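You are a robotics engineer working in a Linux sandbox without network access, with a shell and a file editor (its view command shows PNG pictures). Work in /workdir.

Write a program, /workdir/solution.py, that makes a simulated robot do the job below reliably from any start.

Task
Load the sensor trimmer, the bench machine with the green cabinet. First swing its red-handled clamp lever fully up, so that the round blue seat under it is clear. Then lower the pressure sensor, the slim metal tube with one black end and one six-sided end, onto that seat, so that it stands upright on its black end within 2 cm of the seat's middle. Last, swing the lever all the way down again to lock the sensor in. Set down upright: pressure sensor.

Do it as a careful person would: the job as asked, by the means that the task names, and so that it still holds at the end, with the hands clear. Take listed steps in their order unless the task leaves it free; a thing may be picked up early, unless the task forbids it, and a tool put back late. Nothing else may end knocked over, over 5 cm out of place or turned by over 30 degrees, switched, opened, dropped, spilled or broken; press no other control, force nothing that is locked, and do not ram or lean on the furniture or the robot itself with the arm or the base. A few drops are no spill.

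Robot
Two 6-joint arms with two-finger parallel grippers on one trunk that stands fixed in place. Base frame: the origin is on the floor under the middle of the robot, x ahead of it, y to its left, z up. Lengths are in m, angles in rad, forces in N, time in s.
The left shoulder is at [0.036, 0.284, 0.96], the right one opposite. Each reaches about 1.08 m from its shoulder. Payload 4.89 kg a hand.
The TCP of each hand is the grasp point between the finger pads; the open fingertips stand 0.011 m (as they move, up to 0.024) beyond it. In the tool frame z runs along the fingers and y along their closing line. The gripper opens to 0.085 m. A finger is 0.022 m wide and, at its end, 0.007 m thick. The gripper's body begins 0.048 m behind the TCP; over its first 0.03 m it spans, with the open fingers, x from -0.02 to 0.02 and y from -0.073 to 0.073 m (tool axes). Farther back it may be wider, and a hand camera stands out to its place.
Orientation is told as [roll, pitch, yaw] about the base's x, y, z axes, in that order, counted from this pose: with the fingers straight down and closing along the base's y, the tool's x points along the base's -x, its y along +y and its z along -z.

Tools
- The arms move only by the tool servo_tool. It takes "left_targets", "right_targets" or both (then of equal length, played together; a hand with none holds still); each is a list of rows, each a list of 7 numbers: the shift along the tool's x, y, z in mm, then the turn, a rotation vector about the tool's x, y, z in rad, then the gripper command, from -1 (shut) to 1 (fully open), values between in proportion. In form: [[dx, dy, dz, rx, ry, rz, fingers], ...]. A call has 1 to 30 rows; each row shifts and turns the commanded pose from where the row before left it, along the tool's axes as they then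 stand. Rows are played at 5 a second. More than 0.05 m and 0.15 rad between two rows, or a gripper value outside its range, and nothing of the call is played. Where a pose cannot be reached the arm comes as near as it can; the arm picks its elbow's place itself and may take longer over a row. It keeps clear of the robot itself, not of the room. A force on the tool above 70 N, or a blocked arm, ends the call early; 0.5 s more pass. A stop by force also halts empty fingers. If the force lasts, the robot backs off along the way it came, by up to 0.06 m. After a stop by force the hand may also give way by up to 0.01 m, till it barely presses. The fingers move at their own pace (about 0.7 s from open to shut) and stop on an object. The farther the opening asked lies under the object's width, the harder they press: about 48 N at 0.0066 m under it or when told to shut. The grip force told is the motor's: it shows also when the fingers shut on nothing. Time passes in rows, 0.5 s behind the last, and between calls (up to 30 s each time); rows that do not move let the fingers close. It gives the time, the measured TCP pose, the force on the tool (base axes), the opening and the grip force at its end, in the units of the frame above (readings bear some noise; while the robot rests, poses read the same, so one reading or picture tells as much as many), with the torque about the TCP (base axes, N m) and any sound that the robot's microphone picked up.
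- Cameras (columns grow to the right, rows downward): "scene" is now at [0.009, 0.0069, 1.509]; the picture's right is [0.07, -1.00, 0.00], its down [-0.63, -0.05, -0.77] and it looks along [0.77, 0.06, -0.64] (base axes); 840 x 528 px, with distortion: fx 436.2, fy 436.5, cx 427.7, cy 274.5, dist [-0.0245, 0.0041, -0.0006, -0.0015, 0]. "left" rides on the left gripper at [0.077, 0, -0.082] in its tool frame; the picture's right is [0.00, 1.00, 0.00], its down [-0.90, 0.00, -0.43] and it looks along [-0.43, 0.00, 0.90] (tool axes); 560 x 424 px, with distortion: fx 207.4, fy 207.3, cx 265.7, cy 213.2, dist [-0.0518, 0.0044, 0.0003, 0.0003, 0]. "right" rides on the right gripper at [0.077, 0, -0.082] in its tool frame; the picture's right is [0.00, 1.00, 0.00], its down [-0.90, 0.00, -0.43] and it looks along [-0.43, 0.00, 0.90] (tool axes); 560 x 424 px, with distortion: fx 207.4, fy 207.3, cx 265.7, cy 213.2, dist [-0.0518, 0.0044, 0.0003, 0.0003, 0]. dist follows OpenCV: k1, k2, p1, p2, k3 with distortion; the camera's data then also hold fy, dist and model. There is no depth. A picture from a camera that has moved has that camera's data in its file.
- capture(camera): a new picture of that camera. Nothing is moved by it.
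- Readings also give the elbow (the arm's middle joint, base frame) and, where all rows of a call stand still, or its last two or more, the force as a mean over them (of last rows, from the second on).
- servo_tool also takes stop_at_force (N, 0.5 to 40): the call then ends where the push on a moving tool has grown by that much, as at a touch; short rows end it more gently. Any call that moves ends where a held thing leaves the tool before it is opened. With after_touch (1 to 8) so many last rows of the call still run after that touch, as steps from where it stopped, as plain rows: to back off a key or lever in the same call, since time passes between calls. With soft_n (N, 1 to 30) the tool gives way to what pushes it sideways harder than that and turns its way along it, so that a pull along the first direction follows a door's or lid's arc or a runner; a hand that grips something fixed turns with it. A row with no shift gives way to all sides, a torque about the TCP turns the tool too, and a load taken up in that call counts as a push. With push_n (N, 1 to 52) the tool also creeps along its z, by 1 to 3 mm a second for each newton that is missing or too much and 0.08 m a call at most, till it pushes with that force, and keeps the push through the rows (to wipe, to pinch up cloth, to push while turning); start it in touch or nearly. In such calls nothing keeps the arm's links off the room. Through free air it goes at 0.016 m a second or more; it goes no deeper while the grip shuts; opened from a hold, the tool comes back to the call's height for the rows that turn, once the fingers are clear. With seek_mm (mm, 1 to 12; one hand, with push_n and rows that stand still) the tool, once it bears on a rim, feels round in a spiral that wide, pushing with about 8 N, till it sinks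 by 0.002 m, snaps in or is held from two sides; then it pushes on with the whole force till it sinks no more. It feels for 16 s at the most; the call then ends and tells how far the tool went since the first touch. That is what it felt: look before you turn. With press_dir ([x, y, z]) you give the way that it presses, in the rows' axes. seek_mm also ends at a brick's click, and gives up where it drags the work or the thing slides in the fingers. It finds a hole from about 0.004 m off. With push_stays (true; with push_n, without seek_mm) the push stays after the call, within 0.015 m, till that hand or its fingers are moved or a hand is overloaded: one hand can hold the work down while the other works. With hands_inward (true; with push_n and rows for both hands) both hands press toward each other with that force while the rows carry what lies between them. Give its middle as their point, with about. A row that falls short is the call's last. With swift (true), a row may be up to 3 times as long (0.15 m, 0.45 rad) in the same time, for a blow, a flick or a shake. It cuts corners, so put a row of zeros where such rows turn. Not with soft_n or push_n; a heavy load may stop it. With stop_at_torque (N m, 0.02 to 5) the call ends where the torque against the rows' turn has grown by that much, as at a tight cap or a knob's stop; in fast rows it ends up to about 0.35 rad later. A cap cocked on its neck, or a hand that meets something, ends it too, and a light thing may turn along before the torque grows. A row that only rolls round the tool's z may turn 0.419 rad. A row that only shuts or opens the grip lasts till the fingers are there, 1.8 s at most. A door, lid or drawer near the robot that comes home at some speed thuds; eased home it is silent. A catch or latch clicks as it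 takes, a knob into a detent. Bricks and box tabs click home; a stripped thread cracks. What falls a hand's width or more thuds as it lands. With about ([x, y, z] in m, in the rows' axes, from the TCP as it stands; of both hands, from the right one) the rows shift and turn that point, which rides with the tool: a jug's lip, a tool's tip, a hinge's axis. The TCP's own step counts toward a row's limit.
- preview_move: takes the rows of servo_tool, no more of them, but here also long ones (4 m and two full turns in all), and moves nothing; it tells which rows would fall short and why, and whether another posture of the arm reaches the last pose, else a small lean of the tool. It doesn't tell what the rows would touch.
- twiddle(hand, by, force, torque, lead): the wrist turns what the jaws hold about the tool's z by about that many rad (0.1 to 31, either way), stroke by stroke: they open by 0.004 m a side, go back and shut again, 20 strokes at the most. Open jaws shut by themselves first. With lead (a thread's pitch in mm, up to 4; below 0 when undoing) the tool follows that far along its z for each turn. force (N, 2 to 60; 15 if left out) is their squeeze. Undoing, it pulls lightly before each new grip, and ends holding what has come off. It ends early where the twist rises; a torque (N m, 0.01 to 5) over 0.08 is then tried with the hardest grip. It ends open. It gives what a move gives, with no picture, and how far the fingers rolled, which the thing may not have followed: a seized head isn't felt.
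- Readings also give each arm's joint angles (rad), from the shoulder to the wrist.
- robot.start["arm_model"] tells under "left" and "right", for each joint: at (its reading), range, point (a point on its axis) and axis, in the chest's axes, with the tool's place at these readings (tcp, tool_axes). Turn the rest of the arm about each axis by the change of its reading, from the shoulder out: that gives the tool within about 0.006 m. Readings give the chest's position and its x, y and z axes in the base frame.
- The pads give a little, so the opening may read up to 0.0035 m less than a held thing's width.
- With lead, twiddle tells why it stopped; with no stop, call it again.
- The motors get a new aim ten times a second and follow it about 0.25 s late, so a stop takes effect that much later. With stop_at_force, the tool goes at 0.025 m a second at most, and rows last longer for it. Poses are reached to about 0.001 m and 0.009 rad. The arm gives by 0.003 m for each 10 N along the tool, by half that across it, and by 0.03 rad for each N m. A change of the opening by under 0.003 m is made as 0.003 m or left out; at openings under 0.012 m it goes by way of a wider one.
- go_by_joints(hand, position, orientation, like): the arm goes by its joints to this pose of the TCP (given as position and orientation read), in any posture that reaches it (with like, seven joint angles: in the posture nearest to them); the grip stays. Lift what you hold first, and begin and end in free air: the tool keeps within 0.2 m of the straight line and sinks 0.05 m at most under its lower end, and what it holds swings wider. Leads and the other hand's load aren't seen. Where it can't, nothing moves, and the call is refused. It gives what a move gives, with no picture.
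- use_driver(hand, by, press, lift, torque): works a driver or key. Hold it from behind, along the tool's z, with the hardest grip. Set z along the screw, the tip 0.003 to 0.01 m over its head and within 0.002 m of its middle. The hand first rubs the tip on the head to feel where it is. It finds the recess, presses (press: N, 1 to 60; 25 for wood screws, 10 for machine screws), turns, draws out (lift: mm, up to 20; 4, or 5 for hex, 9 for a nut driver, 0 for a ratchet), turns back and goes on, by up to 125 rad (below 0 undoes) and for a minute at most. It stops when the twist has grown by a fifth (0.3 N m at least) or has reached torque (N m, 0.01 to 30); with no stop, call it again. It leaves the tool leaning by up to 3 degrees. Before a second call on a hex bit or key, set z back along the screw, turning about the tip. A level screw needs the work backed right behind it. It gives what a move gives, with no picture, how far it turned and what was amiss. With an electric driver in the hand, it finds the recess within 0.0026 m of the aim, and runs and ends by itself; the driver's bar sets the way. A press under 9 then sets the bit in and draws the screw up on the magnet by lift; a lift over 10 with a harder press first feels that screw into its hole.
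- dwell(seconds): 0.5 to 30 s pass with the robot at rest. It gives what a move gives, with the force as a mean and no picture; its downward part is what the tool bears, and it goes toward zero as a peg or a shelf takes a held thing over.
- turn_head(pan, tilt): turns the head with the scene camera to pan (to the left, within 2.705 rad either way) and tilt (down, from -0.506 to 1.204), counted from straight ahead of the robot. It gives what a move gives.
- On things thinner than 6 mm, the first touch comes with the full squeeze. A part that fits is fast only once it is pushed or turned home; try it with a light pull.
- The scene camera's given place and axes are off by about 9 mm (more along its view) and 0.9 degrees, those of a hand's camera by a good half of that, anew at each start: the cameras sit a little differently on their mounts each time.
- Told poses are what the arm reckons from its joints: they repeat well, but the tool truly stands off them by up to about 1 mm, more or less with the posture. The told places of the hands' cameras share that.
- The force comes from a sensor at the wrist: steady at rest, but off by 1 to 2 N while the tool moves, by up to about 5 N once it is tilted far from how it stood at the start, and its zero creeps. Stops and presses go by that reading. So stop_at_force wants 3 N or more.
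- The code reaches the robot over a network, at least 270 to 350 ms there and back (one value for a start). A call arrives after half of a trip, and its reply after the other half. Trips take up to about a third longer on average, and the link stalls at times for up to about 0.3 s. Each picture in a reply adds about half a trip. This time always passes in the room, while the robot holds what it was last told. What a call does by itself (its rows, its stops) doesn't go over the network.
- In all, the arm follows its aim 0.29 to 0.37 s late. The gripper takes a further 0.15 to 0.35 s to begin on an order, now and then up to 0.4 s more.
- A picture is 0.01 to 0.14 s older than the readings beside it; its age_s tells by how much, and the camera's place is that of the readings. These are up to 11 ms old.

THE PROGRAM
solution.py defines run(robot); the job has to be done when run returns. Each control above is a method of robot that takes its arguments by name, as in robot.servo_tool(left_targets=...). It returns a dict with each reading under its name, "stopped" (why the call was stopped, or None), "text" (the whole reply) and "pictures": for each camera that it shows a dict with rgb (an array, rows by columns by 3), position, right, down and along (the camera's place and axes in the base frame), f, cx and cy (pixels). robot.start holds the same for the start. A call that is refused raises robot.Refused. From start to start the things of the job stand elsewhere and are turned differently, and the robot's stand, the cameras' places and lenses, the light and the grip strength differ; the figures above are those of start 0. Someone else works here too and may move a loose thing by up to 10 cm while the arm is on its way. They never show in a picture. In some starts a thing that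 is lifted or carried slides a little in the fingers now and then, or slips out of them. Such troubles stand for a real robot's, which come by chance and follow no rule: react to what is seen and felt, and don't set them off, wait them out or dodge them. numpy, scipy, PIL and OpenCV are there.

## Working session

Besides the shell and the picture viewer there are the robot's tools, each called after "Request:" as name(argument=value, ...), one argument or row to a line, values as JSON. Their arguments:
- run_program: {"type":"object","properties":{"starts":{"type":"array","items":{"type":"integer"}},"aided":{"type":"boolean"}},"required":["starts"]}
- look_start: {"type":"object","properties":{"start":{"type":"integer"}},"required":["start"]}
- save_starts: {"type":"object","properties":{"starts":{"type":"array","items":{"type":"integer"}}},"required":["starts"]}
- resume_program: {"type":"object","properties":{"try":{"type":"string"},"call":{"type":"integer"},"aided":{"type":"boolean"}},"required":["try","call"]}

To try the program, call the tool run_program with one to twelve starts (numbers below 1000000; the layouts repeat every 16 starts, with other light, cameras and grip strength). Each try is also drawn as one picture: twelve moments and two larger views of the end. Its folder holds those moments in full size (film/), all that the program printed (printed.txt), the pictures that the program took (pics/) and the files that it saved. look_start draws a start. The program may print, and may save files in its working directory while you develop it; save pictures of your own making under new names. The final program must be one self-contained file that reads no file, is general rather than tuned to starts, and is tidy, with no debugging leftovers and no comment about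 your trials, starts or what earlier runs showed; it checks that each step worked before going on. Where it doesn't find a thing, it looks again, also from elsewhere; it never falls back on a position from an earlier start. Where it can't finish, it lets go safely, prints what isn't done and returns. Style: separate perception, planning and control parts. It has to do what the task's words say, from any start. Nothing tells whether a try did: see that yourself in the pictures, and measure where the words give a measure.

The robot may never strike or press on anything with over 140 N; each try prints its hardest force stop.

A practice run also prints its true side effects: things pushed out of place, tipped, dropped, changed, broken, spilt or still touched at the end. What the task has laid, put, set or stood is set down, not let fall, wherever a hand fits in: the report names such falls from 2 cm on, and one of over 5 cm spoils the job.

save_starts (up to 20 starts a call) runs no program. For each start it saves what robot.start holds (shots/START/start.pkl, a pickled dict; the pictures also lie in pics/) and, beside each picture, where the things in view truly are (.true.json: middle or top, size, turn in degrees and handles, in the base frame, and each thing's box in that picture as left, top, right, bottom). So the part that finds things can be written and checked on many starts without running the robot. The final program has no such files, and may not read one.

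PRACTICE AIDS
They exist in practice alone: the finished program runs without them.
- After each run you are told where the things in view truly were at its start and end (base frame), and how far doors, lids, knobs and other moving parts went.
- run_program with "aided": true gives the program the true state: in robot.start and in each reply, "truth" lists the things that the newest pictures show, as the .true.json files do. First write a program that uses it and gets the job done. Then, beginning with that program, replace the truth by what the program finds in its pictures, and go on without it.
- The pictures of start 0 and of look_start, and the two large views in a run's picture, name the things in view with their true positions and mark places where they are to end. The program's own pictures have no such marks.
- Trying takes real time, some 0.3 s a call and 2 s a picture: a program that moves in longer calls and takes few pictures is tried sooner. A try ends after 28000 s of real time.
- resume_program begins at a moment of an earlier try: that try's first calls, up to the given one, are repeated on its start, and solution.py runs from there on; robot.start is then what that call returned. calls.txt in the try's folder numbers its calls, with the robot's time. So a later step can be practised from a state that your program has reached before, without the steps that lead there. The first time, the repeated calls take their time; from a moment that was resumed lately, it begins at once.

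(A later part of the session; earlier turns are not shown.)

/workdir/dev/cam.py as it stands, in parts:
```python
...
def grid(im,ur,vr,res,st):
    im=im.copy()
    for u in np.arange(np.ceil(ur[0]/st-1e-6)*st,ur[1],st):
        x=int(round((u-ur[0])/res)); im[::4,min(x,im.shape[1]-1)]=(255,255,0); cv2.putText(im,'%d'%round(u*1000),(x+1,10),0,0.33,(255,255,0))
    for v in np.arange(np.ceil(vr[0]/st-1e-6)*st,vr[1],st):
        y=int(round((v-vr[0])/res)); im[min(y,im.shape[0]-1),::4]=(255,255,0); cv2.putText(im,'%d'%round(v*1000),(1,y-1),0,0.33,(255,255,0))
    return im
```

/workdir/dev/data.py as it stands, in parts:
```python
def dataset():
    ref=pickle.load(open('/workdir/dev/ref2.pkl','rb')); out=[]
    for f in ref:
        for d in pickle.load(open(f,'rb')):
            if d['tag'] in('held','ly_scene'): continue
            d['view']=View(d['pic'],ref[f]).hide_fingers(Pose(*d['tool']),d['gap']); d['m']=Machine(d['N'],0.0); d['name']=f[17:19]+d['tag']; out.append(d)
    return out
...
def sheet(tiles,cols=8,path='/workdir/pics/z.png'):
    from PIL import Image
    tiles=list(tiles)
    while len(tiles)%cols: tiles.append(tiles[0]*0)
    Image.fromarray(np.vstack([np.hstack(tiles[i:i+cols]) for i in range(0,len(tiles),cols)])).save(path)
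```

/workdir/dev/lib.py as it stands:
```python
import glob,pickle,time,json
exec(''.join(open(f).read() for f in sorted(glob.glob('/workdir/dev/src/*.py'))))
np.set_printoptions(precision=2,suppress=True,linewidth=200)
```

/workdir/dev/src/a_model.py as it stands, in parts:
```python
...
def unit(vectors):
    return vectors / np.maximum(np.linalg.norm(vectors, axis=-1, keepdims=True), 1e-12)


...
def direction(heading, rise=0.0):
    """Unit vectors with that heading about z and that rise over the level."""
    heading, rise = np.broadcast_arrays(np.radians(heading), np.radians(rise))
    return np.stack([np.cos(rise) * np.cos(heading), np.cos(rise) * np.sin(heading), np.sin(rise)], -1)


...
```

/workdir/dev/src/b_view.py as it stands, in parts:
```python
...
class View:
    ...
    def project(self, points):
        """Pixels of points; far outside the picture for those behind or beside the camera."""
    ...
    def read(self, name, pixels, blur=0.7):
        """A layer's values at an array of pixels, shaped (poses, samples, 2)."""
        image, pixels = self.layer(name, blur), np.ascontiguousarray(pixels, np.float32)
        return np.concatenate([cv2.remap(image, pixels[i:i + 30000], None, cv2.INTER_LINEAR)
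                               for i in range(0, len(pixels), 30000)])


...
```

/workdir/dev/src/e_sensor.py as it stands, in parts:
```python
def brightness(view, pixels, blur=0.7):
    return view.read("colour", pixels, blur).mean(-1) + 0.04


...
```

View /workdir/pics/z.png

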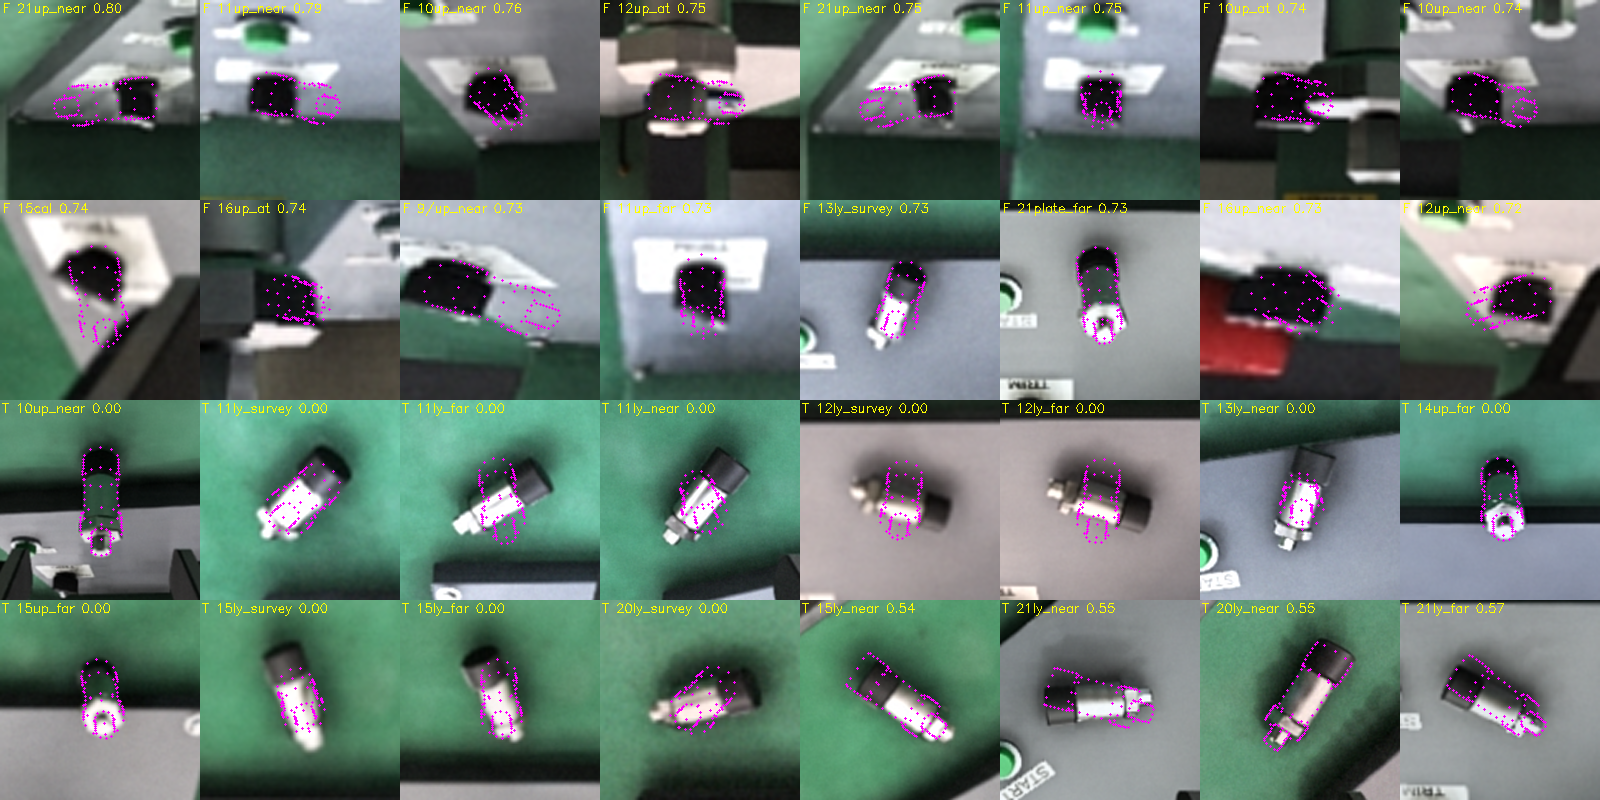

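```bash
cd /workdir/dev
cat > t_v.py <<'EOF'
exec(open('lib.py').read()); exec(open('data.py').read())
from cam import grid
T=[]
for d in dataset():
    S=d['sensor']; c=np.array(S['centre']); v=d['view']
    if d['tag']=='ly_near' and S['tilt']>45 and d['name'][:2] in('11','13','20','15'):
        best=None
        for h in np.arange(0,360,2.):
            ax=direction(h); 
            e=np.mean(brightness(v,v.project(c+np.linspace(0,0.03,8)[:,None]*ax)[None]))-np.mean(brightness(v,v.project(c-np.linspace(0.02,0.03,8)[:,None]*ax)[None]))
            if best is None or e>best[0]: best=(e,h)
        print(d['name'],S['yaw'],best[1]); h=min([S['yaw']+k*90 for k in range(4)],key=lambda a:abs((a-best[1]+180)%360-180)); ax=direction(h)
    elif d['tag']=='plate_at' and d['name'][:2] in('11','13','20','15'): ax=UP
    else: continue
    side=unit(np.cross(ax,v.position-c)); U,V=np.meshgrid(np.arange(-.02,.02,.0002),np.arange(-.075,.015,.0002))
    P=c-0.033*ax+U[...,None]*side-V[...,None]*ax; im=cv2.remap(v.rgb,v.project(P).astype(np.float32),None,cv2.INTER_CUBIC)
    T.append(grid(im,(-.02,.02),(-.075,.015),.0002,.01))
sheet(T,8)
EOF
python3 t_v.py
```

```text
11ly_near 39.0 314.0
13ly_near 65.0 338.0
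15ly_near 113.0 16.0
20ly_near -167.0 306.0
```

View /workdir/pics/z.png

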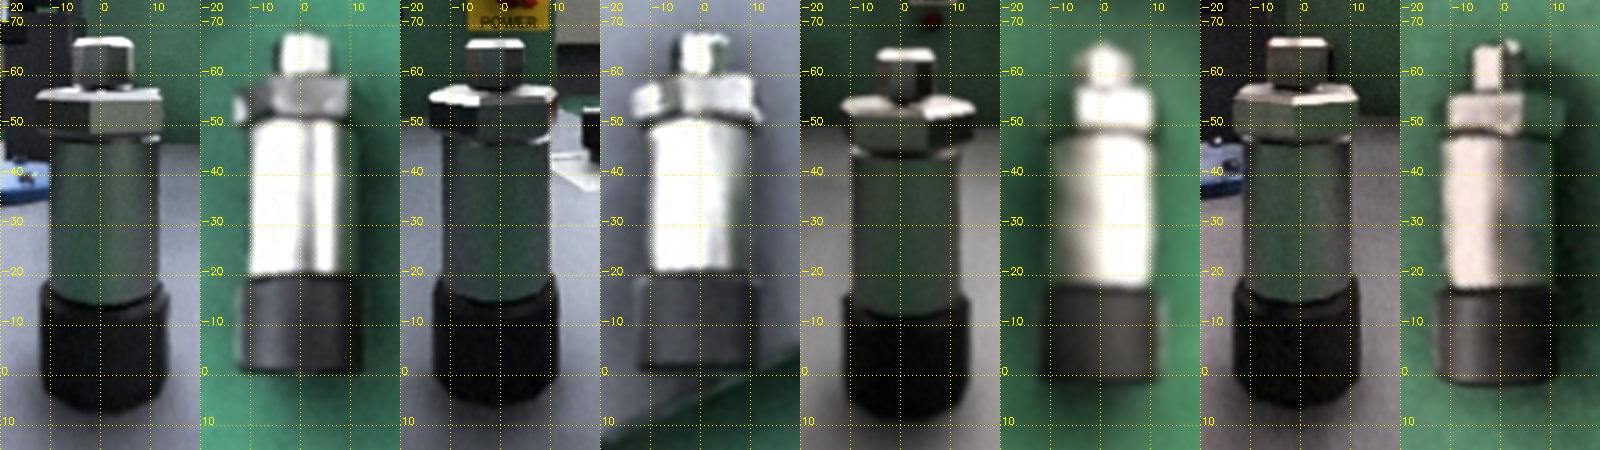

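```bash
cd /workdir; ls -la dev dev/src; ls runs | tail -30; nproc; free -g
```

```text
dev:
total 88
drwxr-xr-x 3 agent agent 4096 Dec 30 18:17 .
drwxr-xr-x 7 agent agent 4096 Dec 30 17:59 ..
-rw-r--r-- 1 agent agent 3997 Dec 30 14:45 aided1.py
-rw-r--r-- 1 agent agent 4074 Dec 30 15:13 aided2.py
-rw-r--r-- 1 agent agent 1418 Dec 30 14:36 arm.py
-rw-r--r-- 1 agent agent 1993 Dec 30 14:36 base.py
-rw-r--r-- 1 agent agent 1273 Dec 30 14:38 cam.py
-rw-r--r-- 1 agent agent 4985 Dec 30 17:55 collect.py
-rw-r--r-- 1 agent agent 1318 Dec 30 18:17 data.py
-rw-r--r-- 1 agent agent  172 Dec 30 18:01 lib.py
-rw-r--r-- 1 agent agent  689 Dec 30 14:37 mont.py
-rw-r--r-- 1 agent agent 2504 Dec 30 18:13 old_calib.py
-rw-r--r-- 1 agent agent 1211 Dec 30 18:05 ref.pkl
-rw-r--r-- 1 agent agent 1211 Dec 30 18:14 ref2.pkl
drwxr-xr-x 2 agent agent 4096 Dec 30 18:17 src
-rw-r--r-- 1 agent agent 1028 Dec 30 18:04 t_cal.py
-rw-r--r-- 1 agent agent  796 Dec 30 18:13 t_cal2.py
-rw-r--r-- 1 agent agent  903 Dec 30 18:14 t_cal3.py
-rw-r--r-- 1 agent agent 1015 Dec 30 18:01 t_mach.py
-rw-r--r-- 1 agent agent 1282 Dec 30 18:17 t_sens.py
-rw-r--r-- 1 agent agent 1098 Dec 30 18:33 t_v.py

dev/src:
total 40
drwxr-xr-x 2 agent agent 4096 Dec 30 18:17 .
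drwxr-xr-x 3 agent agent 4096 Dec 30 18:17 ..
-rw-r--r-- 1 agent agent 4854 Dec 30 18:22 a_model.py
-rw-r--r-- 1 agent agent 6563 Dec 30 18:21 b_view.py
-rw-r--r-- 1 agent agent 3464 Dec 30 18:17 c_calib.py
-rw-r--r-- 1 agent agent 3704 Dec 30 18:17 d_machine.py
-rw-r--r-- 1 agent agent 6394 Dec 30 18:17 e_sensor.py
002_start0
003_start0
004_start0
005_start0
006_start1
006_start2
006_start3
006_start4
006_start5
006_start6
006_start7
006_start8
007_start10
007_start11
007_start12
007_start13
007_start14
007_start15
007_start16
007_start20
007_start21
007_start9
2
               total        used        free      shared  buff/cache   available
Mem:               3           0           3           0           0           3
Swap:              0           0           0
```

```bash
cd /workdir/dev; cat src/a_model.py src/b_view.py src/c_calib.py
```

```text
"""Load the sensor trimmer: lever up, pressure sensor upright on the seat, lever down.

Parts: the things' shapes, perception, planning, control, and the job itself.
Lengths are in metres; angles are in degrees unless a name says otherwise.
"""

import itertools
from dataclasses import dataclass, replace

import cv2
import numpy as np
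from scipy.optimize import least_squares
from scipy.sparse import coo_matrix
from scipy.sparse.csgraph import connected_components
from scipy.spatial.transform import Rotation

# ----------------------------------------------------------------------------
# Shapes of the things
# ----------------------------------------------------------------------------

UP = np.array([0.0, 0.0, 1.0])

# The trimmer, in its own axes: origin in the middle of the seat's top, x toward the cabinet.
SEAT_RADIUS = 0.037
PLATE_TOP = -0.008
BENCH_TOP = -0.030
PLATE_X, PLATE_Y = (-0.170, 0.190), (-0.280, 0.080)
BENCH_X, BENCH_Y = (-0.330, 0.190), (-0.750, 0.750)
PIVOT = np.array([0.064, 0.0, 0.101])
LEVER_OPEN = 88.0
HANDLE_SPAN = (0.093, 0.183)
HANDLE_RADIUS = 0.011

# The sensor's parts as (from, to, radius), along its axis from the black end.
FOOT = (0.000, 0.015, 0.0120)
TUBE = (0.015, 0.044, 0.0105)
HEXAGON = (0.044, 0.054, 0.0123)
SPIGOT = (0.054, 0.066, 0.0055)
SENSOR_LENGTH = SPIGOT[1]
SENSOR_RADIUS = FOOT[2]

# The hand, in tool axes.
CAMERA_IN_TOOL = np.array([0.077, 0.0, -0.082])
FULL_GAP = 0.085


class Failure(Exception):
    """A step cannot be finished."""


def unit(vectors):
    return vectors / np.maximum(np.linalg.norm(vectors, axis=-1, keepdims=True), 1e-12)


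def turn(axis, degrees):
    return Rotation.from_euler(axis, degrees, degrees=True).as_matrix()


def direction(heading, rise=0.0):
    """Unit vectors with that heading about z and that rise over the level."""
    heading, rise = np.broadcast_arrays(np.radians(heading), np.radians(rise))
    return np.stack([np.cos(rise) * np.cos(heading), np.cos(rise) * np.sin(heading), np.sin(rise)], -1)


def heading_of(vector):
    return float(np.degrees(np.arctan2(vector[1], vector[0])))


def angle_between(a, b):
    return float(np.degrees(np.arccos(np.clip(unit(a) @ unit(b), -1.0, 1.0))))


@dataclass(frozen=True)
class Pose:
    """A place of the TCP; the columns of `axes` are the tool's axes."""
    position: np.ndarray
    axes: np.ndarray

    def shifted(self, shift):
        return Pose(self.position + shift, self.axes)

    def backed(self, distance):
        return self.shifted(-distance * self.axes[:, 2])

    def to_base(self, points):
        return self.position + points @ self.axes.T


def finger_boxes(gap):
    """Boxes (low corner, high corner) round both fingers at this opening, in tool axes."""
    inner = gap / 2
    tip = 0.011 + 0.013 * np.sqrt(max(0.0, 1 - gap / FULL_GAP))
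    one = np.array([[[-0.011, inner, tip - 0.038], [0.011, inner + 0.008, tip]],
                    [[-0.014, inner, tip - 0.052], [0.014, inner + 0.026, tip - 0.038]],
                    [[-0.019, 0.8 * inner, -0.052], [0.019, inner + 0.031, tip - 0.052]],
                    [[-0.020, 0.0, -0.090], [0.020, 0.048 + 0.6 * inner, -0.050]]])
    return np.concatenate([one, np.sort(one * [1, -1, 1], axis=1)])


def box_points(box, spacing):
    """A grid of points that fills a box."""
    lines = [np.linspace(low, high, 2 + int((high - low) / spacing)) for low, high in np.transpose(box)]
    return np.stack(np.meshgrid(*lines), -1).reshape(-1, 3)


@dataclass(frozen=True)
class Machine:
    """Where the trimmer stands, and its lever's angle."""
    seat: np.ndarray
    yaw: float
    lever: float = 0.0

    def to_base(self, points):
        return self.seat + np.asarray(points) @ turn("z", self.yaw).T

    def to_own(self, points):
        return (np.asarray(points) - self.seat) @ turn("z", self.yaw)

    def lever_point(self, angle, radius):
        return self.to_base(PIVOT + radius * direction(180.0, angle))

    def ground(self, points):
        """Height of the bench, the plate or the seat under these points."""
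        x, y, _ = np.moveaxis(self.to_own(points), -1, 0)
        on_plate = (x > PLATE_X[0]) & (x < PLATE_X[1]) & (y > PLATE_Y[0]) & (y < PLATE_Y[1])
        level = np.where(on_plate, PLATE_TOP, BENCH_TOP)
        return self.seat[2] + np.where(np.hypot(x, y) < SEAT_RADIUS, 0.0, level)


@dataclass(frozen=True)
class Sensor:
    """The middle of the black end's face, the axis from there, and how well a picture bore it out."""
    foot: np.ndarray
    axis: np.ndarray
    score: float = 0.0

    def at(self, along):
        return self.foot + along * self.axis

    @property
    def middle(self):
        return self.at(SENSOR_LENGTH / 2)

    @property
    def tilt(self):
        return angle_between(self.axis, UP)

    @property
    def lying(self):
        return self.tilt > 45.0


# ----------------------------------------------------------------------------
# Perception
# ----------------------------------------------------------------------------

NO_MOUNT_ERROR = np.zeros(6)


class View:
    """A picture with its camera. `mount` is the camera's shift and turn (rad) off its told place."""

    def __init__(self, picture, mount=NO_MOUNT_ERROR):
        self.picture = picture
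        told = np.array([picture["right"], picture["down"], picture["along"]], float).T
        self.position = np.asarray(picture["position"], float) + told @ mount[:3]
        self.axes = told @ Rotation.from_rotvec(mount[3:]).as_matrix()
        self.focal = np.array([picture["f"], picture.get("fy", picture["f"])], float)
        self.centre = np.array([picture["cx"], picture["cy"]], float)
        self.dist = np.asarray(picture.get("dist", np.zeros(5)), float)
        self.rgb = np.asarray(picture["rgb"], np.uint8)
        self.hidden = np.zeros(self.rgb.shape[:2], np.uint8)
        self._layers = {}

    def hide_fingers(self, pose, gap):
        """Marks the part of the picture that the hand's own fingers cover."""
        for box in finger_boxes(gap):
            pixels = self.project(pose.to_base(box_points(box, 0.006)))
            pixels = pixels[pixels[:, 1] > 0]
            cv2.fillConvexPoly(self.hidden, cv2.convexHull(np.round(pixels).astype(np.int32)), 1)
        return self

    def project(self, points):
        """Pixels of points; far outside the picture for those behind or beside the camera."""
        local = (points - self.position) @ self.axes
        depth = np.maximum(local[..., 2], 1e-6)
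        x, y = local[..., 0] / depth, local[..., 1] / depth
        r2 = x * x + y * y
        k1, k2, p1, p2, k3 = self.dist
        radial = 1 + r2 * (k1 + r2 * (k2 + r2 * k3))
        bent = np.stack([x * radial + 2 * p1 * x * y + p2 * (r2 + 2 * x * x),
                         y * radial + 2 * p2 * x * y + p1 * (r2 + 2 * y * y)], -1)
        return np.where((r2 < 6.0)[..., None], bent * self.focal + self.centre, -1e3)

    def camera_rays(self, pixels):
        """Unit rays through pixels, in the camera's axes."""
        matrix = np.array([[self.focal[0], 0, self.centre[0]], [0, self.focal[1], self.centre[1]], [0, 0, 1]])
        flat = cv2.undistortPointsIter(np.asarray(pixels, float).reshape(-1, 1, 2), matrix, self.dist,
                                       None, None, (cv2.TERM_CRITERIA_COUNT, 20, 0))[:, 0]
        return unit(np.c_[flat, np.ones(len(flat))])

    def rays(self, pixels):
        return self.camera_rays(pixels) @ self.axes.T

    def shows(self, pixels):
        """Which pixels lie in the picture and are not covered by the fingers."""
        whole = np.round(pixels).astype(int)
        held = np.clip(whole, 2, np.array(self.hidden.shape[::-1]) - 3)
        return np.all(whole == held, -1) & (self.hidden[held[..., 1], held[..., 0]] == 0)

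    def layer(self, name, blur=0.7):
        """The picture as colours, or as the amount of one colour, smoothed."""
        if (name, blur) not in self._layers:
            rgb = cv2.GaussianBlur(self.rgb.astype(np.float32), (0, 0), 0.6)
            red, green, blue = cv2.split(rgb)
            level = rgb.max(-1) + 30.0
            image = {"colour": lambda: rgb / 255.0,
                     "red": lambda: np.clip((red - np.maximum(green, blue)) / level / 0.35, 0, 1),
                     "blue": lambda: np.clip(((blue - (red + 2 * green) / 3) / level - 0.08) / 0.2, 0, 1),
                     "green": lambda: np.clip((green - (2 * red + blue) / 3) / level / 0.12, 0, 1)}[name]()
            self._layers[name, blur] = cv2.GaussianBlur(image, (0, 0), blur)
        return self._layers[name, blur]

    def read(self, name, pixels, blur=0.7):
        """A layer's values at an array of pixels, shaped (poses, samples, 2)."""
        image, pixels = self.layer(name, blur), np.ascontiguousarray(pixels, np.float32)
        return np.concatenate([cv2.remap(image, pixels[i:i + 30000], None, cv2.INTER_LINEAR)
                               for i in range(0, len(pixels), 30000)])


def outline(view, start, axis, length, radius, along=6, around=5):
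    """Points on cylinders' outlines as the view shows them, with outward normals in the picture.

    Gives {"left", "right", "start", "end"}: (pixels, normals), each shaped (cylinders, samples, 2).
    """
    sight = view.position - start
    height = np.sum(sight * axis, -1, keepdims=True)
    across = sight - height * axis
    toward = unit(across)
    side = np.cross(axis, toward)
    graze = np.arccos(np.clip(radius / np.linalg.norm(across, axis=-1, keepdims=True), 0, 1))
    share, sweep = (np.arange(along) + 0.5) / along, (2 * np.arange(around) + 1) / around - 1

    def rim_angles(face_seen):
        return np.where(face_seen, np.pi + sweep * (np.pi - graze), sweep * graze)

    pieces = {"left": (graze + 0 * share, share * length, None),
              "right": (-graze + 0 * share, share * length, None),
              "start": (rim_angles(height < 0), np.zeros(around), -1),
              "end": (rim_angles(height > length), np.full(around, length), 1)}
    middle = view.project(start + axis * length / 2)[:, None]
    found = {}
    for name, (angle, level, end) in pieces.items():
        radial = np.cos(angle)[..., None] * toward[:, None] + np.sin(angle)[..., None] * side[:, None]
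        points = start[:, None] + level[:, None] * axis[:, None] + radius * radial
        tangent = axis[:, None] if end is None else np.cross(axis[:, None], radial)
        pixels = view.project(points)
        normals = unit(view.project(points + 1e-4 * tangent) - pixels)[..., ::-1] * [1, -1]
        normals *= np.sign(np.sum(normals * (pixels - middle), -1, keepdims=True))
        found[name] = pixels, normals
    return found


def join(pieces):
    pixels, normals = zip(*pieces)
    return np.concatenate(pixels, 1), np.concatenate(normals, 1)


def climb(score, guess, steps, rounds):
    """Pattern search for the parameters with the best score; the steps halve `rounds` times."""
    best, steps = np.array(guess, float), np.array(steps, float)
    pattern = np.array(list(itertools.product(*[(0, -1, 1) if step else (0,) for step in steps])))
    for _ in range(rounds):
        for _ in range(8):
            values = score(best + pattern * steps)
            winner = int(np.argmax(values))
            best = best + pattern[winner] * steps
            if winner == 0:
                break
        steps = steps / 2
    return best, float(values[winner])


def spots_in(view):
    """Rays (camera axes) to a picture's distinctive spots, and their descriptors."""
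    sift = cv2.SIFT_create(nfeatures=2500, contrastThreshold=0.012, enable_precise_upscale=True)
    points, marks = sift.detectAndCompute(cv2.cvtColor(view.rgb, cv2.COLOR_RGB2GRAY), None)
    if len(points) < 10:
        raise Failure("a hand camera shows too little")
    return view.camera_rays([point.pt for point in points]), np.sqrt(marks / marks.sum(1, keepdims=True))


def match_spots(view_a, spots_a, view_b, spots_b):
    """Index pairs of spots that look alike and can be one point of the room (not of the hand)."""
    (rays_a, marks_a), (rays_b, marks_b) = spots_a, spots_b
    base = unit(view_b.position - view_a.position)
    room_a, room_b = rays_a @ view_a.axes.T, rays_b @ view_b.axes.T
    possible = np.abs(unit(np.cross(base, room_a)) @ room_b.T) < 0.06
    possible &= (room_a @ base)[:, None] > room_b @ base
    possible &= rays_a @ rays_b.T < np.cos(0.015)
    unlike = np.where(possible, np.sqrt(np.maximum(2 - 2 * marks_a @ marks_b.T, 0)), 9.0)
    nearest, two_best = unlike.argmin(1), np.partition(unlike, 1, axis=1)
    keep = two_best[:, 0] < np.minimum(0.8 * two_best[:, 1], 0.5)
    keep &= unlike.argmin(0)[nearest] == np.arange(len(nearest))
    return np.flatnonzero(keep), nearest[keep]


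def tracks_in(views):
    """Rays (camera axes) to the same points, shaped (points, views, 3); zero where a view has none."""
    spots = [spots_in(view) for view in views]
    first = np.cumsum([0] + [len(rays) for rays, _ in spots])
    links = np.hstack([np.array(match_spots(views[i], spots[i], views[j], spots[j])) + first[[i, j], None]
                       for i, j in itertools.combinations(range(len(views)), 2)])
    count, labels = connected_components(coo_matrix((np.ones(links.shape[1]), links), (first[-1],) * 2))
    tracks = np.zeros((count, len(views), 3))
    for i, (rays, _) in enumerate(spots):
        tracks[labels[first[i]:first[i + 1]], i] = rays
    return tracks[tracks.any(2).sum(1) >= 2]


def find_mount(pictures):
    """How a hand camera sits off its told place: the error that makes the tracks' rays meet."""
    tracks = tracks_in([View(picture) for picture in pictures])
    seen = tracks.any(2)
    spread = np.array([0.004] * 3 + [0.007] * 3)

    def misses(scaled):
        views = [View(picture, scaled * spread) for picture in pictures]
        origins = np.array([view.position for view in views])
        rays = np.einsum("vij,pvj->pvi", np.array([view.axes for view in views]), tracks)
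        across = (np.eye(3) - rays[..., :, None] * rays[..., None, :]) * seen[..., None, None]
        weights = np.ones(seen.shape)
        for _ in range(2):
            weighted = across * weights[..., None, None]
            points = np.linalg.solve(weighted.sum(1) + 1e-9 * np.eye(3),
                                     np.einsum("pvij,vj->pi", weighted, origins)[..., None])[..., 0]
            sights = points[:, None] - origins
            weights = 1 / np.maximum(np.sum(sights ** 2, -1), 1e-3)
        pixels = (unit(sights) - rays)[seen] * views[0].focal[0]
        return np.r_[pixels.ravel(), 0.2 * scaled]

    scaled = np.zeros(6)
    for tolerance in (2.0, 0.8, 0.3):
        scaled = least_squares(misses, scaled, loss="cauchy", f_scale=tolerance).x
    agreeing = np.linalg.norm(misses(scaled)[:-6].reshape(-1, 3), axis=1) < 0.7
    return scaled * spread, int(agreeing.sum())
```

```bash
cd /workdir/dev; cat src/d_machine.py src/e_sensor.py
```

```text
def colour_edge(view, colour, edge, reach):
    """How clearly an outline has the colour just inside and not just outside (0 to 1)."""
    pixels, normals = edge
    inner = view.read(colour, pixels - reach * normals, 0.6 * reach)
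    outer = view.read(colour, pixels + reach * normals, 0.6 * reach)
    return np.mean(inner - outer, 1)


def machine_scores(view, poses, reach):
    """Scores of the blue seat and of the red handle, for rows of (x, y, z, yaw, lever angle)."""
    seats, yaws, levers = poses[:, :3], poses[:, 3], poses[:, 4]
    upright = np.tile(UP, (len(poses), 1))
    disc = outline(view, seats - 0.005 * UP, upright, 0.005, SEAT_RADIUS, around=16)
    axis = direction(yaws + 180.0, levers)
    start = seats + PIVOT[0] * direction(yaws) + PIVOT[2] * UP + HANDLE_SPAN[0] * axis
    handle = outline(view, start, axis, HANDLE_SPAN[1] - HANDLE_SPAN[0], HANDLE_RADIUS, along=10, around=7)
    return (colour_edge(view, "blue", join([disc["start"], disc["end"]]), reach),
            colour_edge(view, "red", join(handle.values()), reach))


def fit_machine(views, guess, stages):
    """The trimmer's pose that best fits the views; stages are (reach in px, first steps)."""
    pose = np.r_[guess.seat, guess.yaw, guess.lever]
    for reach, steps in stages:
        def score(poses):
            return np.mean([sum(machine_scores(view, poses, reach)) / 2 for view in views], 0)
        pose, value = climb(score, pose, steps, 4)
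    return Machine(pose[:3], pose[3], pose[4]), value


def cabinet_green(view, machine):
    """How green the place is where this machine's cabinet would be."""
    y, z = np.meshgrid(np.linspace(-0.10, 0.05, 5), np.linspace(0.03, 0.15, 4))
    front = machine.to_base(np.stack([np.full(y.size, PLATE_X[1]), y.ravel(), z.ravel()], -1))
    return float(view.read("green", view.project(front)[None]).mean())


def spot_machine(view):
    """The trimmer anywhere in one picture: a blue disc under a red handle, before a green cabinet."""
    blue = cv2.morphologyEx((view.layer("blue") > 0.35).astype(np.uint8), cv2.MORPH_CLOSE, np.ones((5, 5)))
    _, _, stats, centres = cv2.connectedComponentsWithStats(blue)
    found = []
    for (_, _, width, height, area), centre in zip(stats[1:], centres[1:]):
        distance = view.focal[0] * 2 * SEAT_RADIUS / max(width, height)
        if area < 0.25 * width * height or not 0.2 < distance < 2.0:
            continue
        ray = view.rays([centre])[0]
        poses = np.array([[*(view.position + ray * distance * scale), yaw, lever]
                          for scale in np.arange(0.6, 1.5, 0.05) for yaw in range(-60, 61, 6)
                          for lever in (0.0, LEVER_OPEN)])
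        pose = poses[np.argmax(sum(machine_scores(view, poses, 2.0)))]
        guess = Machine(pose[:3], pose[3], pose[4])
        if cabinet_green(view, guess) > 0.3:
            found.append(slide_machine(view, guess))
    machine, value = max(found, key=lambda entry: entry[1], default=(None, 0.0))
    return machine, value


def slide_machine(view, guess):
    """Fit to one picture, stepping across and along the line of sight."""
    sight = unit(guess.seat - view.position)
    side = unit(np.cross(sight, UP))
    frame = np.array([side, np.cross(sight, side), sight])

    def poses(rows):
        return np.c_[guess.seat + rows[:, :3] @ frame, guess.yaw + rows[:, 3], np.full(len(rows), guess.lever)]

    row = np.zeros(4)
    for reach, steps in ((2.0, [0.006, 0.006, 0.04, 6]), (1.2, [0.002, 0.002, 0.02, 2])):
        row, value = climb(lambda rows: sum(machine_scores(view, poses(rows), reach)) / 2, row, steps, 3)
    pose = poses(row[None])[0]
    return Machine(pose[:3], pose[3], pose[4]), value


def brightness(view, pixels, blur=0.7):
    return view.read("colour", pixels, blur).mean(-1) + 0.04


def sensor_cues(view, feet, axes, reach):
    """Signs (0 to 1) that the sensor is at these poses; `reach` (px) is how far edges are felt."""
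    blur = round(0.5 * reach, 1)
    foot, tube, hexagon, spigot = (outline(view, feet + low * axes, axes, high - low, radius, along=count)
                                   for (low, high, radius), count in
                                   ((FOOT, 4), (TUBE, 6), (HEXAGON, 2), (SPIGOT, 2)))

    def sides(edge):
        pixels, normals = edge
        return pixels - reach * normals, pixels + reach * normals

    def darker_inside(edge):
        inner, outer = sides(edge)
        step = np.log(brightness(view, outer, blur) / brightness(view, inner, blur))
        return np.mean(np.tanh(step / 0.7) * view.shows(outer), 1)

    def differs(edge):
        inner, outer = sides(edge)
        a, b = view.read("colour", inner, blur), view.read("colour", outer, blur)
        step = np.linalg.norm(a - b, axis=-1) / (np.maximum(a.max(-1), b.max(-1)) + 0.1)
        return np.mean(np.tanh(step / 0.35) * view.shows(inner), 1)

    def middles(part):
        left, right = part["left"][0], part["right"][0]
        return np.concatenate([left + share * (right - left) for share in (0.25, 0.5, 0.75)], 1)

    seam = outline(view, feet + TUBE[0] * axes, axes, 1e-4, TUBE[2], around=5)
    collar = view.project(feet[:, None] + TUBE[0] * axes[:, None] + SENSOR_RADIUS * facing(view, feet, axes))
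    up_the_axis = unit(view.project(feet + TUBE[1] * axes) - view.project(feet))[:, None]
    skin = view.project(feet[:, None] + 0.5 * FOOT[1] * axes[:, None] + SENSOR_RADIUS * facing(view, feet, axes))
    black = brightness(view, skin, blur)
    metal = brightness(view, np.concatenate([middles(tube), middles(hexagon)], 1), blur)
    head = view.read("colour", np.concatenate([middles(hexagon), middles(spigot)], 1), blur)
    beside = [view.read("colour", tube[side][0] + 3 * reach * tube[side][1], blur) for side in ("left", "right")]
    ground = np.median(np.concatenate(beside, 1).mean(-1), 1) + 0.04
    return np.stack([
        darker_inside(foot["left"]), darker_inside(foot["right"]), darker_inside(foot["start"]),
        darker_inside((collar, np.broadcast_to(up_the_axis, collar.shape))),
        differs(tube["left"]), differs(tube["right"]),
        differs(join([hexagon["left"], hexagon["right"]])),
        differs(join([spigot["left"], spigot["right"], spigot["end"]])),
        np.mean(np.tanh(np.log(ground[:, None] / black) / 0.8) * view.shows(skin), 1),
        np.mean(np.tanh(np.log(metal / black.mean(1, keepdims=True)) / 0.6), 1),
        1 - np.tanh(np.mean(np.linalg.norm(beside[0] - beside[1], axis=-1), 1) / ground / 0.5),
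        1 - np.tanh(np.mean(np.ptp(head, axis=-1) / (head.max(-1) + 0.1), 1) / 0.3),
    ], -1)


def facing(view, feet, axes):
    """Directions from the sensor's axis to the side of it that faces the camera, fanned out."""
    side = unit(np.cross(axes, view.position - feet))
    toward = np.cross(side, axes)
    fan = np.radians([-45, -22, 0, 22, 45])[:, None]
    return np.cos(fan) * toward[:, None] + np.sin(fan) * side[:, None]


CUE_WEIGHTS = np.array([1, 1, 1, 1, 1, 1, 1, 1, 1, 1, 0.5, 0.5]) / 11


def sensor_scores(view, feet, axes, reach):
    return sensor_cues(view, feet, axes, reach) @ CUE_WEIGHTS


def resting(machine, rows, lying):
    """Feet and axes for rows of (x, y, heading), where x and y are the black end's middle."""
    places = np.c_[rows[:, :2], np.zeros(len(rows))]
    axes = direction(rows[:, 2], 0.0 if lying else 90.0)
    if lying:
        places = places - axes * FOOT[1] / 2
    places[:, 2] = machine.ground(places + axes * SENSOR_LENGTH / 2) + (SENSOR_RADIUS if lying else 0.0)
    return places, axes


def edge_reach(view, point):
    """How far (px) to either side of an outline to look, for a sensor at that point."""
    size = view.focal[0] * SENSOR_RADIUS / np.linalg.norm(point - view.position)
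    return 1.2 if size < 10 else 1.6 if size < 17 else 2.2


def dark_spots(view, machine, near=None, within=0.0):
    """Places (x, y) on the bench or the trimmer where something small and black may be."""
    x, y = np.meshgrid(np.arange(*BENCH_X, 0.004), np.arange(*BENCH_Y, 0.004))
    places = machine.to_base(np.stack([x.ravel(), y.ravel(), np.zeros(x.size)], -1))
    places[:, 2] = machine.ground(places) + 0.010
    wanted = view.shows(view.project(places)) & (np.linalg.norm(places - view.position, axis=-1) < 0.6)
    if near is not None:
        wanted &= np.linalg.norm((places - near)[:, :2], axis=-1) < within
    places = places[wanted]
    if not len(places):
        return places[:, :2]
    core = np.r_[[np.zeros(3)], 0.006 * direction(np.arange(0, 360, 90))]
    sight = unit(places - view.position)
    side = unit(np.cross(sight, UP))
    circle = direction(np.arange(0, 360, 30))
    ring = 0.021 * (circle[:, :1] * side[:, None] + circle[:, 1:2] * np.cross(sight, side)[:, None])
    inner = brightness(view, view.project(places[:, None] + core)).mean(1)
    outer = np.percentile(brightness(view, view.project(places[:, None] + ring)), 45, axis=1)
    contrast = np.log(outer / inner)
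    return places[np.argsort(-contrast)[:min(500, np.sum(contrast > 0.25))], :2]


def find_sensors(view, machine, near=None, within=0.0):
    """Likely poses of the sensor at rest, standing or lying, the best first."""
    spots = dark_spots(view, machine, near, within)
    found = []
    for lying in (False, True) if len(spots) else ():
        rows = np.array([[x, y, heading] for x, y in spots for heading in (range(0, 360, 15) if lying else (0,))])
        rough = sensor_scores(view, *resting(machine, rows, lying), 2.2)
        for _ in range(4):
            row = rows[np.argmax(rough)]
            rough = np.where(np.linalg.norm(rows[:, :2] - row[:2], axis=1) < 0.012, -1.0, rough)
            reach = edge_reach(view, resting(machine, row[None], lying)[0][0])
            row, value = climb(lambda tried: sensor_scores(view, *resting(machine, tried, lying), reach),
                               row, [0.002, 0.002, 5.0 if lying else 0.0], 4)
            feet, axes = resting(machine, row[None], lying)
            found.append(Sensor(feet[0], axes[0], value))
    return sorted(found, key=lambda sensor: -sensor.score)
```

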